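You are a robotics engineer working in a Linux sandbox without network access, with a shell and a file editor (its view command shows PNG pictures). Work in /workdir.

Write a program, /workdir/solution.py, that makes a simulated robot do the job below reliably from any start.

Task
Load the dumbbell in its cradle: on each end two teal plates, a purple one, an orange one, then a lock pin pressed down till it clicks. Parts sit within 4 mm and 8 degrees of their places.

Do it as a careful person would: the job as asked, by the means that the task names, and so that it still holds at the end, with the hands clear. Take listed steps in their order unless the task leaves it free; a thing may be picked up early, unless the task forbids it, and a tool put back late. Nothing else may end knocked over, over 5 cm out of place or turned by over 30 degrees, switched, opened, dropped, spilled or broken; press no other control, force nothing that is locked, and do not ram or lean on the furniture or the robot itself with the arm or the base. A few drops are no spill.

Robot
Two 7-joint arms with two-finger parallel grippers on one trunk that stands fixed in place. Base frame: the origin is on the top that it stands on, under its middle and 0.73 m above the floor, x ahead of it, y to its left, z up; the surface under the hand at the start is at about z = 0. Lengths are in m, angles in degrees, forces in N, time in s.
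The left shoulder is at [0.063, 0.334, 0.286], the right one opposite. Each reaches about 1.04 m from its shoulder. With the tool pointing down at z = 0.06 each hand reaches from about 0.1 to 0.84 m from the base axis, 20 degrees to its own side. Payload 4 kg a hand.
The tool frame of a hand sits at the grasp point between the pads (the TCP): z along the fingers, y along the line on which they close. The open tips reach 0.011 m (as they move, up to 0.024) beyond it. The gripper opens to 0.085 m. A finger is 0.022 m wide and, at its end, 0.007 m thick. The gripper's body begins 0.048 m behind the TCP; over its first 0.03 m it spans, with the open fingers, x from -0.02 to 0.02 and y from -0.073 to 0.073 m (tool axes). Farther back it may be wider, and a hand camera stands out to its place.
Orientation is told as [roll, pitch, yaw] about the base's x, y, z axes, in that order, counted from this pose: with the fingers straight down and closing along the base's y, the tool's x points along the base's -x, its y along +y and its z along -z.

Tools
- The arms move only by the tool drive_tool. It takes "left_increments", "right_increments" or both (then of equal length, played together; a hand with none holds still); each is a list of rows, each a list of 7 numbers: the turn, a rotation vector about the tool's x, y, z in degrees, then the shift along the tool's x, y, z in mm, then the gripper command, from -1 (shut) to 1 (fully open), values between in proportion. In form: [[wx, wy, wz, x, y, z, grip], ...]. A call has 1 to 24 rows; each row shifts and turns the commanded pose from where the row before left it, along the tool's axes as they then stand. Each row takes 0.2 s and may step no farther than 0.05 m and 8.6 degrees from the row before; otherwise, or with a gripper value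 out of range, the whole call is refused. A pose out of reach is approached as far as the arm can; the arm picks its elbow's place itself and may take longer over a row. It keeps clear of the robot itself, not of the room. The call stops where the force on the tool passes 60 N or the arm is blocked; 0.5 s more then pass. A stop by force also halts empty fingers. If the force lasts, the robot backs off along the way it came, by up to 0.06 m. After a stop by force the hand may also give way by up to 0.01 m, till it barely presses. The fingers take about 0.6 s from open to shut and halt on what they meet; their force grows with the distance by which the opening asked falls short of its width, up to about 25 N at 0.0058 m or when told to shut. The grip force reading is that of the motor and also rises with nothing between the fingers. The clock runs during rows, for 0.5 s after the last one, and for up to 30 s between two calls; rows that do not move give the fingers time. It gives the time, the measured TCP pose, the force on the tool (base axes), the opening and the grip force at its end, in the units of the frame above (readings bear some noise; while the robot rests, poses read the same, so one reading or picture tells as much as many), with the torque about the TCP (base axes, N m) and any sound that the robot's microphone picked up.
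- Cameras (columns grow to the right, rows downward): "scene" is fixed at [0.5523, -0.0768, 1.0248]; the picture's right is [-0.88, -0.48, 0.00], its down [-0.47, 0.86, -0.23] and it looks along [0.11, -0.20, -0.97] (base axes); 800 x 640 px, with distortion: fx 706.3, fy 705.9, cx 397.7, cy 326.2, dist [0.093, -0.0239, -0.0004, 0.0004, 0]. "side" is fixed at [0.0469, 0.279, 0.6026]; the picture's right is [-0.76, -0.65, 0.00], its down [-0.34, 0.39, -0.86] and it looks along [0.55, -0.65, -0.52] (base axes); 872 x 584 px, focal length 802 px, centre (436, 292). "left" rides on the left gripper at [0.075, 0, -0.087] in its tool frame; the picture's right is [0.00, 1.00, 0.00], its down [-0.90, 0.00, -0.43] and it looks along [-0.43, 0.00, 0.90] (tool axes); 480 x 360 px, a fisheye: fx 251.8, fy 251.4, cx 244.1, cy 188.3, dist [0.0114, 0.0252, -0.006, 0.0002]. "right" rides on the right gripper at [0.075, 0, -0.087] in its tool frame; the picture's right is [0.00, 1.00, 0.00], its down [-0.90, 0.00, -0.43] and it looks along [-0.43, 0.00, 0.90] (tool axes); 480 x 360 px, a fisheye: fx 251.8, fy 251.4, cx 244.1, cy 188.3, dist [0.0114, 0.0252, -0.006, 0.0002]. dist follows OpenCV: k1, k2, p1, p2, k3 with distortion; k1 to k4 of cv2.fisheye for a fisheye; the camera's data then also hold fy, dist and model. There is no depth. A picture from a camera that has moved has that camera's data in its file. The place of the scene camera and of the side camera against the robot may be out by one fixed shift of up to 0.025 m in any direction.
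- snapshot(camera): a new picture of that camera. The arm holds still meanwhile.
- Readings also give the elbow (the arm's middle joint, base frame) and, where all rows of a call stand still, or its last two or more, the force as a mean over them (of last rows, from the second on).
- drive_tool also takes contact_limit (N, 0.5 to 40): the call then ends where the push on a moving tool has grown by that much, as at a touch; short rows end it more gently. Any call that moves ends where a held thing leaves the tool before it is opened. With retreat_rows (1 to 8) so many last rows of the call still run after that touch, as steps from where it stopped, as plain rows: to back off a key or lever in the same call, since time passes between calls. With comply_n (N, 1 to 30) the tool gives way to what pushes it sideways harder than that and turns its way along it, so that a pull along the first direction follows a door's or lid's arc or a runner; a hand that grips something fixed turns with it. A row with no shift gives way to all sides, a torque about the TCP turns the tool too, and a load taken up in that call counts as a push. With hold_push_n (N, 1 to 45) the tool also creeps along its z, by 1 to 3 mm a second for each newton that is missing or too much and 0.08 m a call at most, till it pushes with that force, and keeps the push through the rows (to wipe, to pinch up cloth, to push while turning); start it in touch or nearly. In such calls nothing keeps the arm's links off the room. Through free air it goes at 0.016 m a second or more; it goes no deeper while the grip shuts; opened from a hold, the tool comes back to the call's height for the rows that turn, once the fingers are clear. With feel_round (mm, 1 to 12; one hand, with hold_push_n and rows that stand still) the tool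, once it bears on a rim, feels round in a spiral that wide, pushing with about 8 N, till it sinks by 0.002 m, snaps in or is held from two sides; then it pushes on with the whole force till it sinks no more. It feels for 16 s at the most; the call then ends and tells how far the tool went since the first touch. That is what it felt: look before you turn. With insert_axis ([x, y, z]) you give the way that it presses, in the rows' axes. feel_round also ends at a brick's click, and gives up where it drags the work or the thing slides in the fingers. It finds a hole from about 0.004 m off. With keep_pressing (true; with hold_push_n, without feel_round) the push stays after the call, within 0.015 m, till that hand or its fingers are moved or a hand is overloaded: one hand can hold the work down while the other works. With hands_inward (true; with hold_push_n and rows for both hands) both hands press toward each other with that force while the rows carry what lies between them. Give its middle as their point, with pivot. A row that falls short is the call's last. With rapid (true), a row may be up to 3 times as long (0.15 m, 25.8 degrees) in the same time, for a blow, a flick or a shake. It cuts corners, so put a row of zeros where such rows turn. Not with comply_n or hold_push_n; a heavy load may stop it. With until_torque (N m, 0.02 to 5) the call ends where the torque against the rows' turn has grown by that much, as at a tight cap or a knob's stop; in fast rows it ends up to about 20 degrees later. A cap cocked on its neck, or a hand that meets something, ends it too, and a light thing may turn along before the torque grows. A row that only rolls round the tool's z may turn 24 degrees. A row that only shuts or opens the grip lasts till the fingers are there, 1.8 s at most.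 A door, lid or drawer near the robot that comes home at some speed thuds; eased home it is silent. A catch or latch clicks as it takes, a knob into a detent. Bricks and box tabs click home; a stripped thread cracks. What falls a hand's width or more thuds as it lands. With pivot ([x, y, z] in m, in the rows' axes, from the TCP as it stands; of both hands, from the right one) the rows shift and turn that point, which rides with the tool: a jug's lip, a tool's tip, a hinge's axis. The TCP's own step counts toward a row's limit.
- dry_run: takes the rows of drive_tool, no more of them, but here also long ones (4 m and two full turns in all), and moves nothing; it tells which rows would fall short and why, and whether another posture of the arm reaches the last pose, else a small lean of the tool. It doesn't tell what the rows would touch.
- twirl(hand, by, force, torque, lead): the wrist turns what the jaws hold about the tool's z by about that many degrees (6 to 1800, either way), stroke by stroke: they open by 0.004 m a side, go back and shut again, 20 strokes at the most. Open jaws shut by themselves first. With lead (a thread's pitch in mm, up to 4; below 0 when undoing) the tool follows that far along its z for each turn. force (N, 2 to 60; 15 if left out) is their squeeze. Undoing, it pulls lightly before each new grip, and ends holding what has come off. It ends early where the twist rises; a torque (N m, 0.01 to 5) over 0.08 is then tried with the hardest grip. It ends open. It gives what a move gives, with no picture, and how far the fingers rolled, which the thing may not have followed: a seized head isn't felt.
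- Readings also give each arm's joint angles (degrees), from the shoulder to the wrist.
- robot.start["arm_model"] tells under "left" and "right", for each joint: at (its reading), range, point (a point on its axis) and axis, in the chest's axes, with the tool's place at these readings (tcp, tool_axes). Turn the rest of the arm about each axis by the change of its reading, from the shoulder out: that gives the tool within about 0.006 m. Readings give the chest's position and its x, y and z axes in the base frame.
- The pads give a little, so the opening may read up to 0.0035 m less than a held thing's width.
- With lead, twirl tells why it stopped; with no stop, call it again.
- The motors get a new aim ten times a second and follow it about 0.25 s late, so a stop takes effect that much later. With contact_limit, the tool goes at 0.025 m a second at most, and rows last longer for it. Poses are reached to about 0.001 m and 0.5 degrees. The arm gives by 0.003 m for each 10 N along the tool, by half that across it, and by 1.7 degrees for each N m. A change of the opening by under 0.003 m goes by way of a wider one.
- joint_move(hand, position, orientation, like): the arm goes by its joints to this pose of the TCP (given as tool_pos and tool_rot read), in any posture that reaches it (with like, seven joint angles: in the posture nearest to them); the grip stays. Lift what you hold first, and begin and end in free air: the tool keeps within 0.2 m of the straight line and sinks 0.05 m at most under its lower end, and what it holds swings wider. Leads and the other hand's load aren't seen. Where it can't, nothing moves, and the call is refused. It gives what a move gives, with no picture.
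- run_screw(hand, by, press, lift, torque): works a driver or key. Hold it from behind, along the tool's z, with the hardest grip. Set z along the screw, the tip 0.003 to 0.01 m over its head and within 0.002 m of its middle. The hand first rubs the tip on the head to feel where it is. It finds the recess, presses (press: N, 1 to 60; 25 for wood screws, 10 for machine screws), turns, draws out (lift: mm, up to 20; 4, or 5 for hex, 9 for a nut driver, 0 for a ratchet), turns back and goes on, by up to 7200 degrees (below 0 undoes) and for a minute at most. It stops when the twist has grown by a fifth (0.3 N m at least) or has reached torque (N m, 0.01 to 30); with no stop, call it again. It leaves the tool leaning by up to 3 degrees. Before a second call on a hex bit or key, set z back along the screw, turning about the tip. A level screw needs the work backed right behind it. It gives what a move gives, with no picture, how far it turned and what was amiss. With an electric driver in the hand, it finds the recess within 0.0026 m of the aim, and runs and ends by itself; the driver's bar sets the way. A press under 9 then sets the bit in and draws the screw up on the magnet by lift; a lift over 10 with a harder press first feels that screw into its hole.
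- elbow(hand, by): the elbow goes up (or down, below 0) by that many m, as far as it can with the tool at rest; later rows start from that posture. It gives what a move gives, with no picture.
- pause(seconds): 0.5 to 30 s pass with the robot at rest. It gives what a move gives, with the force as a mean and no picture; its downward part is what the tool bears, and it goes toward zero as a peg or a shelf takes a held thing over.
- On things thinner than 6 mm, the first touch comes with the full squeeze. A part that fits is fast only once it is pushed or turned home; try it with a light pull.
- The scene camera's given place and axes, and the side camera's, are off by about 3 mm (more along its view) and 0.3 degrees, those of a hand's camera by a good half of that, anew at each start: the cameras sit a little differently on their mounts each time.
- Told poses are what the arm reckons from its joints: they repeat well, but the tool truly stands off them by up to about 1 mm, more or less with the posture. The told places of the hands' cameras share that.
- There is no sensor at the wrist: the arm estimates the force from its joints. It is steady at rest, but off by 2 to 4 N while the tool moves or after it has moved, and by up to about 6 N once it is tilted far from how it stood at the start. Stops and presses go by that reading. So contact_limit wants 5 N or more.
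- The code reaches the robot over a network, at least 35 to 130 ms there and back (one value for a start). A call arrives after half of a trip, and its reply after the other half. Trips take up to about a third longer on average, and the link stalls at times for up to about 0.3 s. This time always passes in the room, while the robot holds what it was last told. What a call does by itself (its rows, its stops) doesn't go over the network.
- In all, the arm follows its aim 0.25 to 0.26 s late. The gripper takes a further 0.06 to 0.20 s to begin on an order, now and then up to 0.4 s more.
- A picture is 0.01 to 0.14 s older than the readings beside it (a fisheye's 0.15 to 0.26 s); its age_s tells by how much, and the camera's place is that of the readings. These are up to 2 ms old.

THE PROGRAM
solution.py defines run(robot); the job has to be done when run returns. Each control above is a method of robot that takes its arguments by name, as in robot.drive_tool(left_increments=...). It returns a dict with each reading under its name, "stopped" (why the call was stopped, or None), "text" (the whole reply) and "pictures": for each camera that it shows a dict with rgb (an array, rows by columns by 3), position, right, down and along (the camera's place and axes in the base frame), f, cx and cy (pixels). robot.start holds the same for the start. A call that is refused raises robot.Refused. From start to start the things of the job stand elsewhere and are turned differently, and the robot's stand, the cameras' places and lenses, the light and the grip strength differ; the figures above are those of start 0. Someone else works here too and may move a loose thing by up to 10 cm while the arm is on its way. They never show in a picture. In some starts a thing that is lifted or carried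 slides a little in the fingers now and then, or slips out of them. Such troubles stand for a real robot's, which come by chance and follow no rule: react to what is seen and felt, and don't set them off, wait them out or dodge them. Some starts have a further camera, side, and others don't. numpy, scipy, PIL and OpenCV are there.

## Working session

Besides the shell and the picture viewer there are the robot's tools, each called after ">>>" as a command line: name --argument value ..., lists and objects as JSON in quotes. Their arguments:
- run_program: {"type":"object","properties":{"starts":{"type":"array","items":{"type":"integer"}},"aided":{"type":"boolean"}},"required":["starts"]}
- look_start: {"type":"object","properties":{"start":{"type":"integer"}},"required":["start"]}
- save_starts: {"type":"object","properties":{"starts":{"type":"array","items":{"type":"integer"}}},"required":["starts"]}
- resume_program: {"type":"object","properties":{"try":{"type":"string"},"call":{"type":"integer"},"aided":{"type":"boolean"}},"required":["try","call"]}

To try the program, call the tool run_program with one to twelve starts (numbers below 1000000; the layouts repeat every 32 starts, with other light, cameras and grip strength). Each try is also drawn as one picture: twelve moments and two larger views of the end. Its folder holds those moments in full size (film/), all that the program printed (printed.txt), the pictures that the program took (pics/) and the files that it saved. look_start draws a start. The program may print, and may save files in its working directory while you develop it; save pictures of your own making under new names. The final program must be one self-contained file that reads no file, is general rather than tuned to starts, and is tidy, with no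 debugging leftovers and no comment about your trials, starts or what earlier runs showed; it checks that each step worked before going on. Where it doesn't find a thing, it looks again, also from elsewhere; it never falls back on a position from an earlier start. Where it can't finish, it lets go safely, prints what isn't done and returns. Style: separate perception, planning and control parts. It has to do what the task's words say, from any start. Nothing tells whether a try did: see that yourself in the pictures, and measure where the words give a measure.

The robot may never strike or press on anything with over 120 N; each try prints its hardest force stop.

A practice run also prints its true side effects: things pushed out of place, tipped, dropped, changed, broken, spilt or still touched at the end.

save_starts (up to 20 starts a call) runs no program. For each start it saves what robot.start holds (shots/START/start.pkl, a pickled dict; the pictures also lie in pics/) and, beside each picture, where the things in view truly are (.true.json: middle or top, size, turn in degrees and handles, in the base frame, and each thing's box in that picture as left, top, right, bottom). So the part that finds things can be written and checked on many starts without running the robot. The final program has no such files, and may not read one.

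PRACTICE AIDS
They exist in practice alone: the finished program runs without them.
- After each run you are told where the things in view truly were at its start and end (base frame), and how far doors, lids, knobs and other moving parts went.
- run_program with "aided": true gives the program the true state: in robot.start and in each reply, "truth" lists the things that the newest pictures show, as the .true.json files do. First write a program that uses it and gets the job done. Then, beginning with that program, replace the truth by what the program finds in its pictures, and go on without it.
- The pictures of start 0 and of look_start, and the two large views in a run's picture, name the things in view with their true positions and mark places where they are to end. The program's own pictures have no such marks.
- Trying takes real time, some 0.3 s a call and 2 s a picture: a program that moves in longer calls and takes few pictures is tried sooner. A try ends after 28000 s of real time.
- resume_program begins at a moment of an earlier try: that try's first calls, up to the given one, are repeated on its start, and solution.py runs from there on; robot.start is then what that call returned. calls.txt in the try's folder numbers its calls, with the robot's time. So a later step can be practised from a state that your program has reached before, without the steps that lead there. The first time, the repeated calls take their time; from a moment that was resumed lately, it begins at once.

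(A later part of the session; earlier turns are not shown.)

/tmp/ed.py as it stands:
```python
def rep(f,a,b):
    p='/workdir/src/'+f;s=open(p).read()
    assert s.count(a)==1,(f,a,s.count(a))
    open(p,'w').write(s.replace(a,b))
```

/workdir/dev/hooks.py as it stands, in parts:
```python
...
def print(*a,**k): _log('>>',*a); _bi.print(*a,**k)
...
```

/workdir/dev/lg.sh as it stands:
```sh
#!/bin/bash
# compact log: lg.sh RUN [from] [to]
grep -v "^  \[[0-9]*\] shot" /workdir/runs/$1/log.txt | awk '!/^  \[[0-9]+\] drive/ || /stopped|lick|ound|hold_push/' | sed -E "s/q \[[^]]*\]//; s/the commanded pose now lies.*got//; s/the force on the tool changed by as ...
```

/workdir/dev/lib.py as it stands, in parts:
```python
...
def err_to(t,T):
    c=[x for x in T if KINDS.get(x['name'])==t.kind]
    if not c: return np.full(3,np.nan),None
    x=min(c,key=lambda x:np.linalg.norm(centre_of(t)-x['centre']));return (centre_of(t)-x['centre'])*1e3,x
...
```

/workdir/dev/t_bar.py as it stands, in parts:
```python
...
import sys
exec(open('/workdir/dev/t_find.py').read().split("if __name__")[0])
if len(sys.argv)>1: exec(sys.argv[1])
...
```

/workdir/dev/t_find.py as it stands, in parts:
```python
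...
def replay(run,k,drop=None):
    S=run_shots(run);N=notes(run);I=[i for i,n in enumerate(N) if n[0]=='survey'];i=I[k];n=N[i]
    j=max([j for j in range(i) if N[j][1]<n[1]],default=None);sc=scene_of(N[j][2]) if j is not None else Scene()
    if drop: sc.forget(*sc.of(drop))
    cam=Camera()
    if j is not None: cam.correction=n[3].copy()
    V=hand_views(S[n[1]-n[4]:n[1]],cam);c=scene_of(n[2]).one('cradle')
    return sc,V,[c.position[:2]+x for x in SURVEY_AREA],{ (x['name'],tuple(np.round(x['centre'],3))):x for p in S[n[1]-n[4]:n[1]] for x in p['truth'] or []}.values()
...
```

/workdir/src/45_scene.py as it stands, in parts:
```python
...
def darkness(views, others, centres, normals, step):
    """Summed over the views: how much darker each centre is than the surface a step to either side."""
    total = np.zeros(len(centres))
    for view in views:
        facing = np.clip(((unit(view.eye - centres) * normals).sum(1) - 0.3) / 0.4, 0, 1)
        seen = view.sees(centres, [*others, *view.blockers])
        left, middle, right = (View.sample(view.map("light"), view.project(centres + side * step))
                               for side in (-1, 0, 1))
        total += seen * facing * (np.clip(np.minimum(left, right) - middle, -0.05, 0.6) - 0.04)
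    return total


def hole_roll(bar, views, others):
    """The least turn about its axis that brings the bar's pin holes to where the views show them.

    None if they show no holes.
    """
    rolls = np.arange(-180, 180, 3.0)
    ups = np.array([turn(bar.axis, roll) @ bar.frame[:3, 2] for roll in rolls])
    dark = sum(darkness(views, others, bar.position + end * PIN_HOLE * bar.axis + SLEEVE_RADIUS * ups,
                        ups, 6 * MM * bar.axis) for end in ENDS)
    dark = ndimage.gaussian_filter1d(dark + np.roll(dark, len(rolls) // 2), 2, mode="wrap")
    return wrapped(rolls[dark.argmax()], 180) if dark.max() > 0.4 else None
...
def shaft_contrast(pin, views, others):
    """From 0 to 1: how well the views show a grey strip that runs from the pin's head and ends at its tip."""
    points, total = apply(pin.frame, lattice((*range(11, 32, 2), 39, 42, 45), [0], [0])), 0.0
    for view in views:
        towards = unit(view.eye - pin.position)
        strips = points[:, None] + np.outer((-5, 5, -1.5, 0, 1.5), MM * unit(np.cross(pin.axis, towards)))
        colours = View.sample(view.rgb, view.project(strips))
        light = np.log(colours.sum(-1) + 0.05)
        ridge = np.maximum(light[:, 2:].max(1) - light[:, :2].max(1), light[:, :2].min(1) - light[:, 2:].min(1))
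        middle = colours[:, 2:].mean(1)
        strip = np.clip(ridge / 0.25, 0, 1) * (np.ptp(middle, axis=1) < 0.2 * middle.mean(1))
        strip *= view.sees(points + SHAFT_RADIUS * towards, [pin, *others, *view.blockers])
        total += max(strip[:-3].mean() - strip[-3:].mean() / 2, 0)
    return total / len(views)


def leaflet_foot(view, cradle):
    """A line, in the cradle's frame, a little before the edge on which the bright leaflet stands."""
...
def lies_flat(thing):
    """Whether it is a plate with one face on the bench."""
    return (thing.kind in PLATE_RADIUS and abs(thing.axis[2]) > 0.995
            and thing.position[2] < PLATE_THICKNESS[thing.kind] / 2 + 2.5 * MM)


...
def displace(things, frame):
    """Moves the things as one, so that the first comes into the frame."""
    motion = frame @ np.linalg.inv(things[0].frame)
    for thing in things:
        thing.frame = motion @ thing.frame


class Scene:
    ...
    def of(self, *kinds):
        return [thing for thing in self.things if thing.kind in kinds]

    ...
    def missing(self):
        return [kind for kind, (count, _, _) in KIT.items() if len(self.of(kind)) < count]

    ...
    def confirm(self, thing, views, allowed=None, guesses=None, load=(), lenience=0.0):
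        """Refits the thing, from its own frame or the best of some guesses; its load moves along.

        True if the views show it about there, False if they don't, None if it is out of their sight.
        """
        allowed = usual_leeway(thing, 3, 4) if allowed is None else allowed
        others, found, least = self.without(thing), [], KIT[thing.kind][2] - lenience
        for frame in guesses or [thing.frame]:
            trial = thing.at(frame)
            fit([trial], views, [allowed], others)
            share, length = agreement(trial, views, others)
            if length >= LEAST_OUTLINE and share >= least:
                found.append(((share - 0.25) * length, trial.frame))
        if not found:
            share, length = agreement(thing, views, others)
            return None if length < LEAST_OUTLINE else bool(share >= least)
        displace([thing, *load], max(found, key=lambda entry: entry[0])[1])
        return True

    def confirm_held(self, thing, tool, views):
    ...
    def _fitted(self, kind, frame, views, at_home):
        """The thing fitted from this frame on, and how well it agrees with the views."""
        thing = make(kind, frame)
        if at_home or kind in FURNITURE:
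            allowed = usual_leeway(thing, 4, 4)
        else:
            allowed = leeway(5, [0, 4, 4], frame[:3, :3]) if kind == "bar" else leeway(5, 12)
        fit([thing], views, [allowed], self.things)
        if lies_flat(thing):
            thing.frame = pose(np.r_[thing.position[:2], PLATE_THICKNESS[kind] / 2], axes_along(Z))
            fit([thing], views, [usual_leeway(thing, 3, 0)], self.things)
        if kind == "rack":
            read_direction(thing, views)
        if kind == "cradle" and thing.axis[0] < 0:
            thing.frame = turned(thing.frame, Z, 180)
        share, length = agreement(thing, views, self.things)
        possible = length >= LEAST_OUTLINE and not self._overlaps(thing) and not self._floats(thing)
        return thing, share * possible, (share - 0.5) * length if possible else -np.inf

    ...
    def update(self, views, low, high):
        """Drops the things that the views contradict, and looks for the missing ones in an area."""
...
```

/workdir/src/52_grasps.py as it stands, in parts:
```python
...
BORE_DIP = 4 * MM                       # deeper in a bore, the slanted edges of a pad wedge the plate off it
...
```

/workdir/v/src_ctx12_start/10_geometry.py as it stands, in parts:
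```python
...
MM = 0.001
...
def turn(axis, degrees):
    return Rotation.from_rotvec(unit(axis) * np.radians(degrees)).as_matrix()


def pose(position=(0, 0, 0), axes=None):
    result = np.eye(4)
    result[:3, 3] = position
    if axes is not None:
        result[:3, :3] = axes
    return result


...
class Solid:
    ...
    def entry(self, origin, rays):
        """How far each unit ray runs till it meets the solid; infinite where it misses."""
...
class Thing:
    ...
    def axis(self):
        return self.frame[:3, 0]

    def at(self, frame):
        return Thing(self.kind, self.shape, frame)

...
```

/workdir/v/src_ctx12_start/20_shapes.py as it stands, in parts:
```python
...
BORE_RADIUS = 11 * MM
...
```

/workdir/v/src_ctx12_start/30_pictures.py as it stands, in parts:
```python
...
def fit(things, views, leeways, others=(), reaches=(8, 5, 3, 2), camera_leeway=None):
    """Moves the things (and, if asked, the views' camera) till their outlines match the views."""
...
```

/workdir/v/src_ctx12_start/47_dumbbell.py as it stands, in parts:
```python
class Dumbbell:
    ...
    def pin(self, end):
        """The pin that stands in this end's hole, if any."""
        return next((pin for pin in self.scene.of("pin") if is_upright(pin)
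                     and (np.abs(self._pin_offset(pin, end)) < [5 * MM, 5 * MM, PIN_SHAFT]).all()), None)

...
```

```bash
cd /workdir; export OMP_NUM_THREADS=1 OPENBLAS_NUM_THREADS=1; python3 - <<'E'
exec(open('/workdir/dev/ed.py').read())
rep('45_scene.py','''    """From 0 to 1: how well the views show a grey strip that runs from the pin's head and ends at its tip."""''','''    """Summed over the views: how well they show a grey strip that runs from the pin's head and ends at its tip."""''')
rep('45_scene.py','''    return total / len(views)


def leaflet_foot''','''    return total


def reversed_pin(pin):
    return pin.at(pin.frame @ pose([0, 0, 0], turn(Z, 180)))


def points_backward(pin, views, others):
    """Whether the shaft shows on the other side of the head, whose outline is the same both ways."""
    return shaft_contrast(reversed_pin(pin), views, others) > shaft_contrast(pin, views, others) + 0.5


def leaflet_foot''')
rep('45_scene.py','''        displace([thing, *load], max(found, key=lambda entry: entry[0])[1])
        return True
''','''        displace([thing, *load], max(found, key=lambda entry: entry[0])[1])
        return not (thing.kind == "pin" and points_backward(thing, views, others))
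''')
rep('45_scene.py','''        fit([thing], views, [allowed], self.things)
        if lies_flat(thing):''','''        fit([thing], views, [allowed], self.things)
        if kind == "pin" and points_backward(thing, views, self.things):
            thing = reversed_pin(thing)
            fit([thing], views, [allowed], self.things)
        if lies_flat(thing):''')
E
cat dev/t_find.py
```

```text
# t_find.py RUN k [kind] : replays the k-th survey from the scene before it
exec(open('/workdir/dev/lib.py').read())
import time
def replay(run,k,drop=None):
    S=run_shots(run);N=notes(run);I=[i for i,n in enumerate(N) if n[0]=='survey'];i=I[k];n=N[i]
    j=max([j for j in range(i) if N[j][1]<n[1]],default=None);sc=scene_of(N[j][2]) if j is not None else Scene()
    if drop: sc.forget(*sc.of(drop))
    cam=Camera()
    if j is not None: cam.correction=n[3].copy()
    V=hand_views(S[n[1]-n[4]:n[1]],cam);c=scene_of(n[2]).one('cradle')
    return sc,V,[c.position[:2]+x for x in SURVEY_AREA],{ (x['name'],tuple(np.round(x['centre'],3))):x for p in S[n[1]-n[4]:n[1]] for x in p['truth'] or []}.values()
if __name__=='__main__':
  for k in sys.argv[2].split(','):
    sc,V,area,T=replay(sys.argv[1],int(k),sys.argv[3] if len(sys.argv)>3 else None);old=list(sc.things);t0=time.time();sc.update(V,*area)
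    print(k,'missing',sc.missing(),'%.0fs'%(time.time()-t0),[(t.kind,(t.position*1e3).round().tolist(),t.axis.round(2).tolist(),err_to(t,T)[0].round(1).tolist()) for t in sc.things if t not in old])
```

```bash
cd /workdir; export OMP_NUM_THREADS=1 OPENBLAS_NUM_THREADS=1; cat > dev/t_f2.py <<'E'
import sys;A=sys.argv[1:];sys.argv=['x'];__name__='m'
exec(open('/workdir/dev/t_find.py').read())
for a in A:
    run,k=a.split(':');sc,V,area,T=replay(run,int(k),'pin');sc.update(V,*area)
    print(a,sc.missing(),[((t.position*1e3).round().tolist(),t.axis.round(2).tolist(),err_to(t,T)[0].round(1).tolist()) for t in sc.of('pin')],flush=True)
E
grep -c SURVEY runs/017_start29/log.txt; (python3 dev/t_f2.py 021_start17:0 015_start17:0 020_start10:0 &  python3 dev/t_f2.py 017_start29:1 017_start29:2 021_start8:0; wait)
```

```text
5
017_start29:1 [] [([407.0, -213.0, 46.0], [0.0, -0.0, -1.0], [0.3, -0.2, -0.0]), ([377.0, -306.0, 34.0], [0.0, -0.02, -1.0], [0.4, -0.9, -0.3])]
017_start29:2 [] [([436.0, -416.0, 77.0], [-0.0, -0.0, -1.0], [0.2, -1.2, -1.0]), ([583.0, -368.0, 22.0], [-0.72, 0.69, 0.01], [0.0, -0.2, 0.9])]
021_start17:0 [] [([392.0, -342.0, 34.0], [-0.01, 0.0, -1.0], [-0.5, -0.8, -0.2]), ([610.0, -383.0, 21.0], [0.75, -0.67, -0.03], [-0.9, -0.9, 0.0])]
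021_start8:0 [] [([530.0, -362.0, 35.0], [-0.03, -0.02, -1.0], [-0.9, -1.0, 1.0]), ([640.0, -252.0, 34.0], [0.0, 0.02, -1.0], [-0.4, -0.4, 0.0])]
015_start17:0 [] [([392.0, -342.0, 34.0], [0.0, 0.0, -1.0], [-0.1, -0.8, -0.0]), ([610.0, -383.0, 22.0], [0.78, -0.63, 0.04], [-0.5, -0.4, 1.2])]
020_start10:0 [] [([452.0, -373.0, 21.0], [-0.93, -0.37, 0.05], [0.8, 0.2, 0.9]), ([724.0, -167.0, 33.0], [0.02, -0.01, -1.0], [0.6, -1.2, -0.6])]
```

```bash
cd /workdir; cat src/52_grasps.py; W=170 dev/lg.sh 021_start18 | grep -n "STEP\|>>" | cut -c1-150 | head -70
```

```text
# ======================================================================================
# Planning, part 2: how things are gripped and where they go
# ======================================================================================

FINGER_HALF_WIDTH = 11 * MM
RELEASE_PLAY = 7 * MM
BORE_DIP = 4 * MM                       # deeper in a bore, the slanted edges of a pad wedge the plate off it


@dataclasses.dataclass(eq=False)
class Grasp:
    stance: np.ndarray                  # the tool in the thing's frame as it lies
    hold: np.ndarray                    # the same once the pads have closed
    width: float
    opening: float
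    cost: float

    def holding(self, thing, tool):
        """The grasp for the thing as it now sits in the tool."""
        hold = inverse(thing.frame) @ tool
        return dataclasses.replace(self, stance=hold, hold=hold)


def pinches(thing, centre, closing, approach, width, seats, cost=0.0, settled=None):
    """Grasps whose pads close along one direction while the fingers point along another.

    A seat is: how far (mm) the pads' middle stands beside the centre, how far their tips reach
    past it, and a cost. `settled` is the frame into which the closing pads tip the thing.
    """
    settled = thing.frame if settled is None else settled
    for (side, depth, seat_cost), flip in itertools.product(seats, (1, -1)):
        axes = axes_from(approach, flip * closing)
        tool = pose(centre + axes @ [flip * side * MM, 0, depth * MM - finger_reach(width)], axes)
        stance, hold = inverse(thing.frame) @ tool, inverse(settled) @ tool
        swing = 2 * np.linalg.norm(stance[:3, 3] - hold[:3, 3])
        for play, play_cost in ((15 * MM, 0), (9 * MM, 1)):
            yield Grasp(stance, hold, width, min(width + play + swing, FULL_OPENING), cost + seat_cost + play_cost)


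def corner_pinches(thing, centre, closing, lean, width, places, up=Z):
    """Grasps from above, leant about the closing direction, that bring a corner of the pads low.

    A place is: how far (mm) that corner lies under the centre, how far ahead of it, and a cost.
    """
    up = unit(up - (up @ closing) * closing)
    sine, cosine = np.sin(np.radians(lean)), np.cos(np.radians(lean))
    corner = np.sign(lean) * FINGER_HALF_WIDTH / MM
    seats = [(dip * sine - corner - ahead * cosine, dip * cosine + ahead * sine, cost) for dip, ahead, cost in places]
    return pinches(thing, centre, closing, sine * np.cross(closing, up) - cosine * up, width, seats)


def face_grasps(plate):
    """By the faces, clear of the bore.

    The pads straighten a plate that leans a little, which frees it in its pocket, or tip it to reach it.
    """
    radius, lean = PLATE_RADIUS[plate.kind], 90 - angle_between(plate.axis, Z)
    straightening = lean if abs(lean) < 14 else 0
    seats = [(0, -14.5, 0)] + [(0, overlap - radius / MM, 4) for overlap in (17, 11) if radius / MM - overlap > 17]
    for tip in (0, -5, 5):
        settled = turned(plate.frame, np.cross(Z, plate.axis), straightening + tip, plate.position - radius * Z)
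        axis = settled[:3, 0]
        for spin in range(-50, 51, 10):
            yield from pinches(plate, settled[:3, 3], axis, turn(axis, spin) @ -axes_along(axis)[:, 2],
                               PLATE_THICKNESS[plate.kind], seats, abs(tip) / 2, settled)


def rim_grasps(plate):
    """Across the rim."""
    radius, half = PLATE_RADIUS[plate.kind], PLATE_THICKNESS[plate.kind] / MM / 2
    flat = abs(plate.axis[2]) > 0.95
    places = [(half - 2.7, 0, 9), (half - 1.4, 0, 8)] if flat else [(9, 0, 8)]
    for spin, lean in itertools.product(range(0, 360, 15 if flat else 180), (0, 25, 35, 45)):
        closing = turn(plate.axis, spin) @ axes_along(plate.axis)[:, 1]
        yield from corner_pinches(plate, plate.position, closing, lean, 2 * radius, places)


def bore_grasps(plate):
    """From the rim to the bore, into which one finger dips a corner."""
    radius, half = PLATE_RADIUS[plate.kind], PLATE_THICKNESS[plate.kind] / 2
    dip = BORE_DIP
    inner = np.sqrt(BORE_RADIUS ** 2 - dip ** 2)
    for spin, lean in itertools.product(range(0, 360, 15), (-45, 45)):
        closing = turn(plate.axis, spin) @ axes_along(plate.axis)[:, 1]
        yield from corner_pinches(plate, plate.position + (radius + inner) / 2 * closing, closing, lean,
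                                  radius - inner, [((dip - half) / MM, 0, 12)], plate.axis * plate.axis[2])


def plate_grasps(plate):
    if abs(plate.axis[2]) < 0.85:
        yield from face_grasps(plate)
    if abs(plate.axis[2]) > 0.5:
        yield from bore_grasps(plate)
    if 2 * PLATE_RADIUS[plate.kind] < FULL_OPENING:
        yield from rim_grasps(plate)


def bar_grasps(bar):
    """By the handle, from any side of it, or else by one of the square blocks."""
    seats = [(side, depth, cost + abs(side) / 9) for side in (0, -9, 9, -18, 18)
             for depth, cost in ((16, 0), (11, 0.5), (7.5, 1.5), (5, 3))]
    for spin in range(-65, 66, 5):
        _, across, up = (turn(bar.axis, spin) @ axes_along(bar.axis)).T
        yield from pinches(bar, bar.position, across, -up, 2 * HANDLE_RADIUS, seats)
    for along, quarter in itertools.product((-35, 35, -38, 38), range(4)):
        _, across, up = (turn(bar.axis, 90 * quarter) @ bar.frame[:3, :3]).T
        if up[2] > 0.8:
            yield from pinches(bar, bar.position + along * MM * bar.axis, across, -up, BAR_BLOCK, [(0, 9, 6)])


def upright_pin_grasps(pin):
    """By its head."""
    seats = [(side, depth, cost) for side in (-4.5, 4.5) for depth, cost in ((11, 0), (5.5, 0.5))]
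    for yaw, lean in itertools.product(range(0, 180, 15), (0, -7, 7, -15, 15)):
        closing = turn(pin.axis, yaw) @ pin.frame[:3, 1]
        yield from pinches(pin, pin.position, closing, turn(closing, lean) @ pin.axis, 2 * PIN_RADIUS, seats)


def inverted_pin_grasps(pin):
    """By its shaft, aslant, so that it can be laid down."""
    for yaw in range(0, 360, 15):
        closing = turn(pin.axis, yaw) @ pin.frame[:3, 1]
        yield from pinches(pin, pin.position + 24 * MM * pin.axis, closing, turn(closing, 40) @ -pin.axis,
                           2 * SHAFT_RADIUS, [(side, 4, 0) for side in (-6.5, 6.5)])


def lying_pin_grasps(pin):
    """Lengthwise, or by its head with the corners of the pads."""
    for middle, width, depth, cost in ((PIN_SHAFT / 2, PIN_HEAD + PIN_SHAFT, 6, 2), (0, PIN_HEAD, -4, 5)):
        for spin in (0, -20, 20, -40, 40, -55, 55):
            approach = turn(pin.axis, spin) @ -axes_along(pin.axis)[:, 2]
            yield from pinches(pin, pin.position + middle * pin.axis, pin.axis, approach, width,
                               [(side, depth, cost + abs(side) / 5 + abs(spin) / 10) for side in (0, -5, 5, -8, 8)])
    for roll, lean in itertools.product((0, -15, 15, -30, 30), (-50, -30, -15, 0, 15, 30, 40, 50, 60)):
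        closing = turn(pin.axis, roll) @ axes_along(pin.axis)[:, 1]
        places = [(dip, ahead, 6 - dip + abs(ahead) / 3 + abs(roll) / 15) for dip in (6, 3.5) for ahead in (0, -4, 4)]
        yield from corner_pinches(pin, pin.position, closing, lean, 2 * PIN_RADIUS, places)


def pin_grasps(pin):
    if is_upright(pin):
        return upright_pin_grasps(pin)
    return inverted_pin_grasps(pin) if angle_between(pin.axis, Z) < 30 else lying_pin_grasps(pin)


def rack_grasps(rack):
    """By the block at its end."""
    for lean in (0, -15, 15, -30, 30):
        yield from pinches(rack, apply(rack.frame, RACK_HOLE) - 12 * MM * Z, rack.frame[:3, 1],
                           turn(rack.frame[:3, 1], lean) @ -Z, RACK_BLOCK, [(0, 9, 0), (0, 3, 1)])


def grasps_for(thing):
    return {"bar": bar_grasps, "pin": pin_grasps, "rack": rack_grasps}.get(thing.kind, plate_grasps)(thing)


def rough_grasps_for(thing):
    """A pin's head from any side. That will do to drag the pin, but leaves unknown how it sits."""
    if thing.kind == "pin":
        for yaw, lean in itertools.product(range(0, 360, 15), (0, 20, 35, 50, 60)):
            places = [(dip, ahead, 12 - dip - ahead / 3) for dip in (5, 1) for ahead in (0, -4)]
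            yield from corner_pinches(thing, thing.position, heading(yaw), lean, 2 * PIN_RADIUS + 2 * MM, places)


@dataclasses.dataclass(eq=False)
class Berth:
    """Where a thing goes."""

    host: Thing
    seats: list                         # the frames that will do, in the host's frame
    inward: np.ndarray                  # the way in, in the host's frame
    lead: float                         # how far before its seat the thing is lined up
    slack: float                        # how far short of its seat the hand may plan to let go
    grace: float = MM                   # how much shorter still will do if the way in is blocked
    force: float = 8                    # the push at which it counts as blocked
    pace: float = 3 * MM                # the length of a row on the way in

    def frame(self, seat, short=0.0):
        return self.host.frame @ shifted(seat, -short * self.inward)

    def nudged(self, seat, hold, nudge):
        """The seat moved across the way in (mm): first as a thing can shift between the pads, then crosswise."""
        first = np.cross((seat @ hold)[:3, 1], self.inward)
        first = unit(first) if np.linalg.norm(first) > 0.5 else Z
        return shifted(seat, (nudge[0] * first + nudge[1] * np.cross(first, self.inward)) * MM)

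    def resting(self, seat, short):
        """Where a thing comes to rest that is let go short of its seat."""
        if self.host.kind != "bar":
            return self.frame(seat)
        return shifted(self.frame(seat, short), -PLATE_SAG * abs(self.inward[0]) * Z)


def spun(position, directions, step):
    """Frames at a position with x along each direction, at all spins about it."""
    return [pose(position, turn(direction, spin) @ axes_along(direction))
            for direction in directions for spin in range(0, 360, step)]


def cradle_berth(cradle, rolls=(0,)):
    """The cradle's notches. A bar that is rolled sits higher in them."""
    rise = 7 * MM if any(rolls) else 0
    seats = [pose((SEAT_HEIGHT + rise) * Z, turn(Z, yaw) @ turn(X, roll)) for yaw in (0, 180) for roll in rolls]
    return Berth(cradle, seats, -Z, 28 * MM, 10 * MM - rise / 2)


def sleeve_berth(bar, end, index):
    """A plate's place. Its bore has the play to go on a little askew, which lets the hand reach farther."""
    middle, thickness = plate_place(index), PLATE_THICKNESS[LOADING_ORDER[index]]
    room = BAR_END - middle
    directions = [side * turn(Y, tilt) @ X for tilt in ((0, -3.5) if end > 0 else (0,)) for side in (1, -1)]
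    return Berth(bar, spun(end * middle * X, directions, 10), -end * X,
                 room + thickness / 2 + 9 * MM, min(room - thickness / 2 - 3 * MM, 28 * MM), force=15)


def hole_berth(bar, end):
    """Short of the catch: a push on that would rock the bar and shake the plates loose."""
    rise = 10 * MM
    return Berth(bar, spun(pin_mouth(end) + (PIN_HEAD / 2 + rise) * Z, [-Z], 15), -Z,
                 PIN_SHAFT - rise + 8 * MM, 3 * MM, grace=8 * MM, pace=1.2 * MM)


def block_berth(rack):
    return Berth(rack, spun(RACK_HOLE + PIN_HEAD / 2 * Z, [-Z], 15), -Z,
                 PIN_SHAFT + 8 * MM, 15 * MM, grace=3 * MM, force=6, pace=MM)


def bench_berth(seats):
    return Berth(BENCH, seats, -Z, 25 * MM, 4 * MM)
7:STEP Transfer bar [531.2,-395.3,28.0] -> bench y277 l4|y180 l1 short 0 cost 6.0 cpu 15
16:STEP Transfer bar [341.2,-398.3,21.1] -> cradle y182 l5|y180 l6 short 0 cost 0.0 cpu 17
25:STEP Transfer teal [367.0,-253.1,54.3] -> bar y285 l0|y270 l0 short 19 cost 0.0 cpu 19
35:STEP Stroke teal [463.6,-415.4,58.0]  cpu 20
40:STEP Transfer teal [682.5,-227.0,54.7] -> bar y268 l0|y270 l0 short 19 cost 0.0 cpu 20
50:STEP Stroke teal [623.1,-415.4,58.0]  cpu 21
55:STEP Transfer teal [279.9,-277.4,54.3] -> bar y106 l30|y270 l0 short 21 cost 0.0 cpu 22
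68:>> Setback: the teal plate slipped out of the fingers.
84:STEP Haul rack [727.9,-228.7,0.0]  cpu 33
89:STEP Transfer teal [800.7,-233.5,54.9] -> bar y268 l11|y270 l0 short 21 cost 2.5 cpu 38
99:STEP Stroke teal [452.2,-415.5,58.0]  cpu 41
104:STEP Transfer teal [372.1,-414.9,5.8] -> bench y75 l0|y180 l0 short 0 cost 12.0 cpu 116
109:>> Setback: the fingers did not close on the teal plate.
110:>> Setback: the right arm fell short by 8 mm and 0 degrees.
127:STEP Transfer teal [376.7,-387.5,5.7] -> bench y270 l0|y180 l0 short 0 cost 12.0 cpu 198
131:>> Setback: the fingers did not close on the teal plate.
147:STEP Transfer teal [373.2,-408.3,5.8] -> bench y45 l0|y180 l0 short 0 cost 12.0 cpu 288
152:>> Setback: the right arm was stopped: stopped in row 6 : the held thing left the tool; the commanded pose is now the measured one.
169:STEP Haul teal [379.6,-399.5,5.8]  cpu 387
173:>> Setback: the fingers did not close on the teal plate.
189:STEP Haul teal [395.2,-373.5,8.4]  cpu 489
209:STEP Transfer teal [388.1,-335.9,5.8] -> bench y315 l0|y270 l0 short 0 cost 12.0 cpu 572
213:>> Setback: the fingers did not close on the teal plate.
230:STEP Transfer teal [371.0,-316.3,5.8] -> bench y120 l0|y195 l0 short 0 cost 12.0 cpu 663
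236:>> Setback: the right arm was stopped: stopped in row 2 : the held thing left the tool; the commanded pose is now the measured one.
251:STEP Transfer teal [373.4,-317.2,5.8] -> bench y120 l0|y195 l0 short 0 cost 12.0 cpu 669
255:>> Setback: the fingers did not close on the teal plate.
271:STEP Haul teal [360.3,-296.5,5.8]  cpu 798
275:>> Setback: the fingers did not close on the teal plate.
291:STEP Haul teal [350.0,-298.7,5.8]  cpu 932
295:>> Setback: the fingers did not close on the teal plate.
311:STEP Haul teal [324.7,-300.4,5.8]  cpu 1064
316:>> Setback: the fingers did not close on the teal plate.
332:STEP Poke teal [300.8,-302.0,5.8]  cpu 1070
349:STEP Upend teal [359.9,-299.4,5.8]  cpu 1077
355:>> Setback: the teal plate did not come up.
371:STEP Haul teal [353.0,-272.9,5.8]  cpu 1213
391:STEP Poke teal [316.3,-335.2,5.7]  cpu 1221
409:STEP Upend teal [354.2,-368.0,5.8]  cpu 1227
414:>> Setback: the fingers did not close on the teal plate.
430:STEP Upend teal [355.6,-398.0,5.7]  cpu 1274
435:>> Setback: the fingers did not close on the teal plate.
452:STEP Upend teal [370.7,-372.2,5.8]  cpu 1361
456:>> Setback: the fingers did not close on the teal plate.
457:>> Not done: the near end lacks plates (purple,orange); the near end is not locked; the far end lacks plates (teal,purple,orange); the far end is 
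458:>> real 2978 s,cpu 1361 s
```

```bash
cd /workdir; export OMP_NUM_THREADS=1 OPENBLAS_NUM_THREADS=1; python3 - <<'E'
exec(open('/workdir/dev/ed.py').read())
rep('52_grasps.py','''BORE_DIP = 4 * MM                       # deeper in a bore, the slanted edges of a pad wedge the plate off it
''','''BORE_DIPS = (6 * MM, 4.5 * MM)          # deeper in a bore, the slanted edges of a pad wedge the plate off it
''')
rep('52_grasps.py','''    dip = BORE_DIP
    inner = np.sqrt(BORE_RADIUS ** 2 - dip ** 2)
    for spin, lean in itertools.product(range(0, 360, 15), (-45, 45)):
''','''    for dip, spin, lean in itertools.product(BORE_DIPS, range(0, 360, 15), (-45, 45)):
        inner = np.sqrt(BORE_RADIUS ** 2 - dip ** 2)
''')
E
python3 dev/build.py --dev; timeout 550 python3 dev/t_plan.py 17 18 2>&1 | tail -5
```

```text
2629 lines
18 1 t8 ok bar>bench(y277 l0 s473|y135 l0 s325 sh0 c6.0) bar>cradle(y135 l15 s344|y180 l15 s489 sh0 c0.5) t0 . t0 . t3 . HAUL[-20.   1.] t1 . p0 . p0 . o4 . o1 . pin>bar pin>bar . . HAUL[20. -1.]
17 1 t10 ok pin>rack(y255 l7 s351|y236 l7 s429 sh14 c0.0) pin>bench bar>cradle(y265 l0 s496|y179 l0 s496 sh0 c2.0) t0 . t0 . t2 . HAUL[-38. -12.] [4s] t1 . p1 . p0 . o3 . o1 . pin>bar pin>rack(y135 l40 s526|y266 l50 s523 sh12 c0.0) pin>bar . . HAUL[38. 12.]
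```

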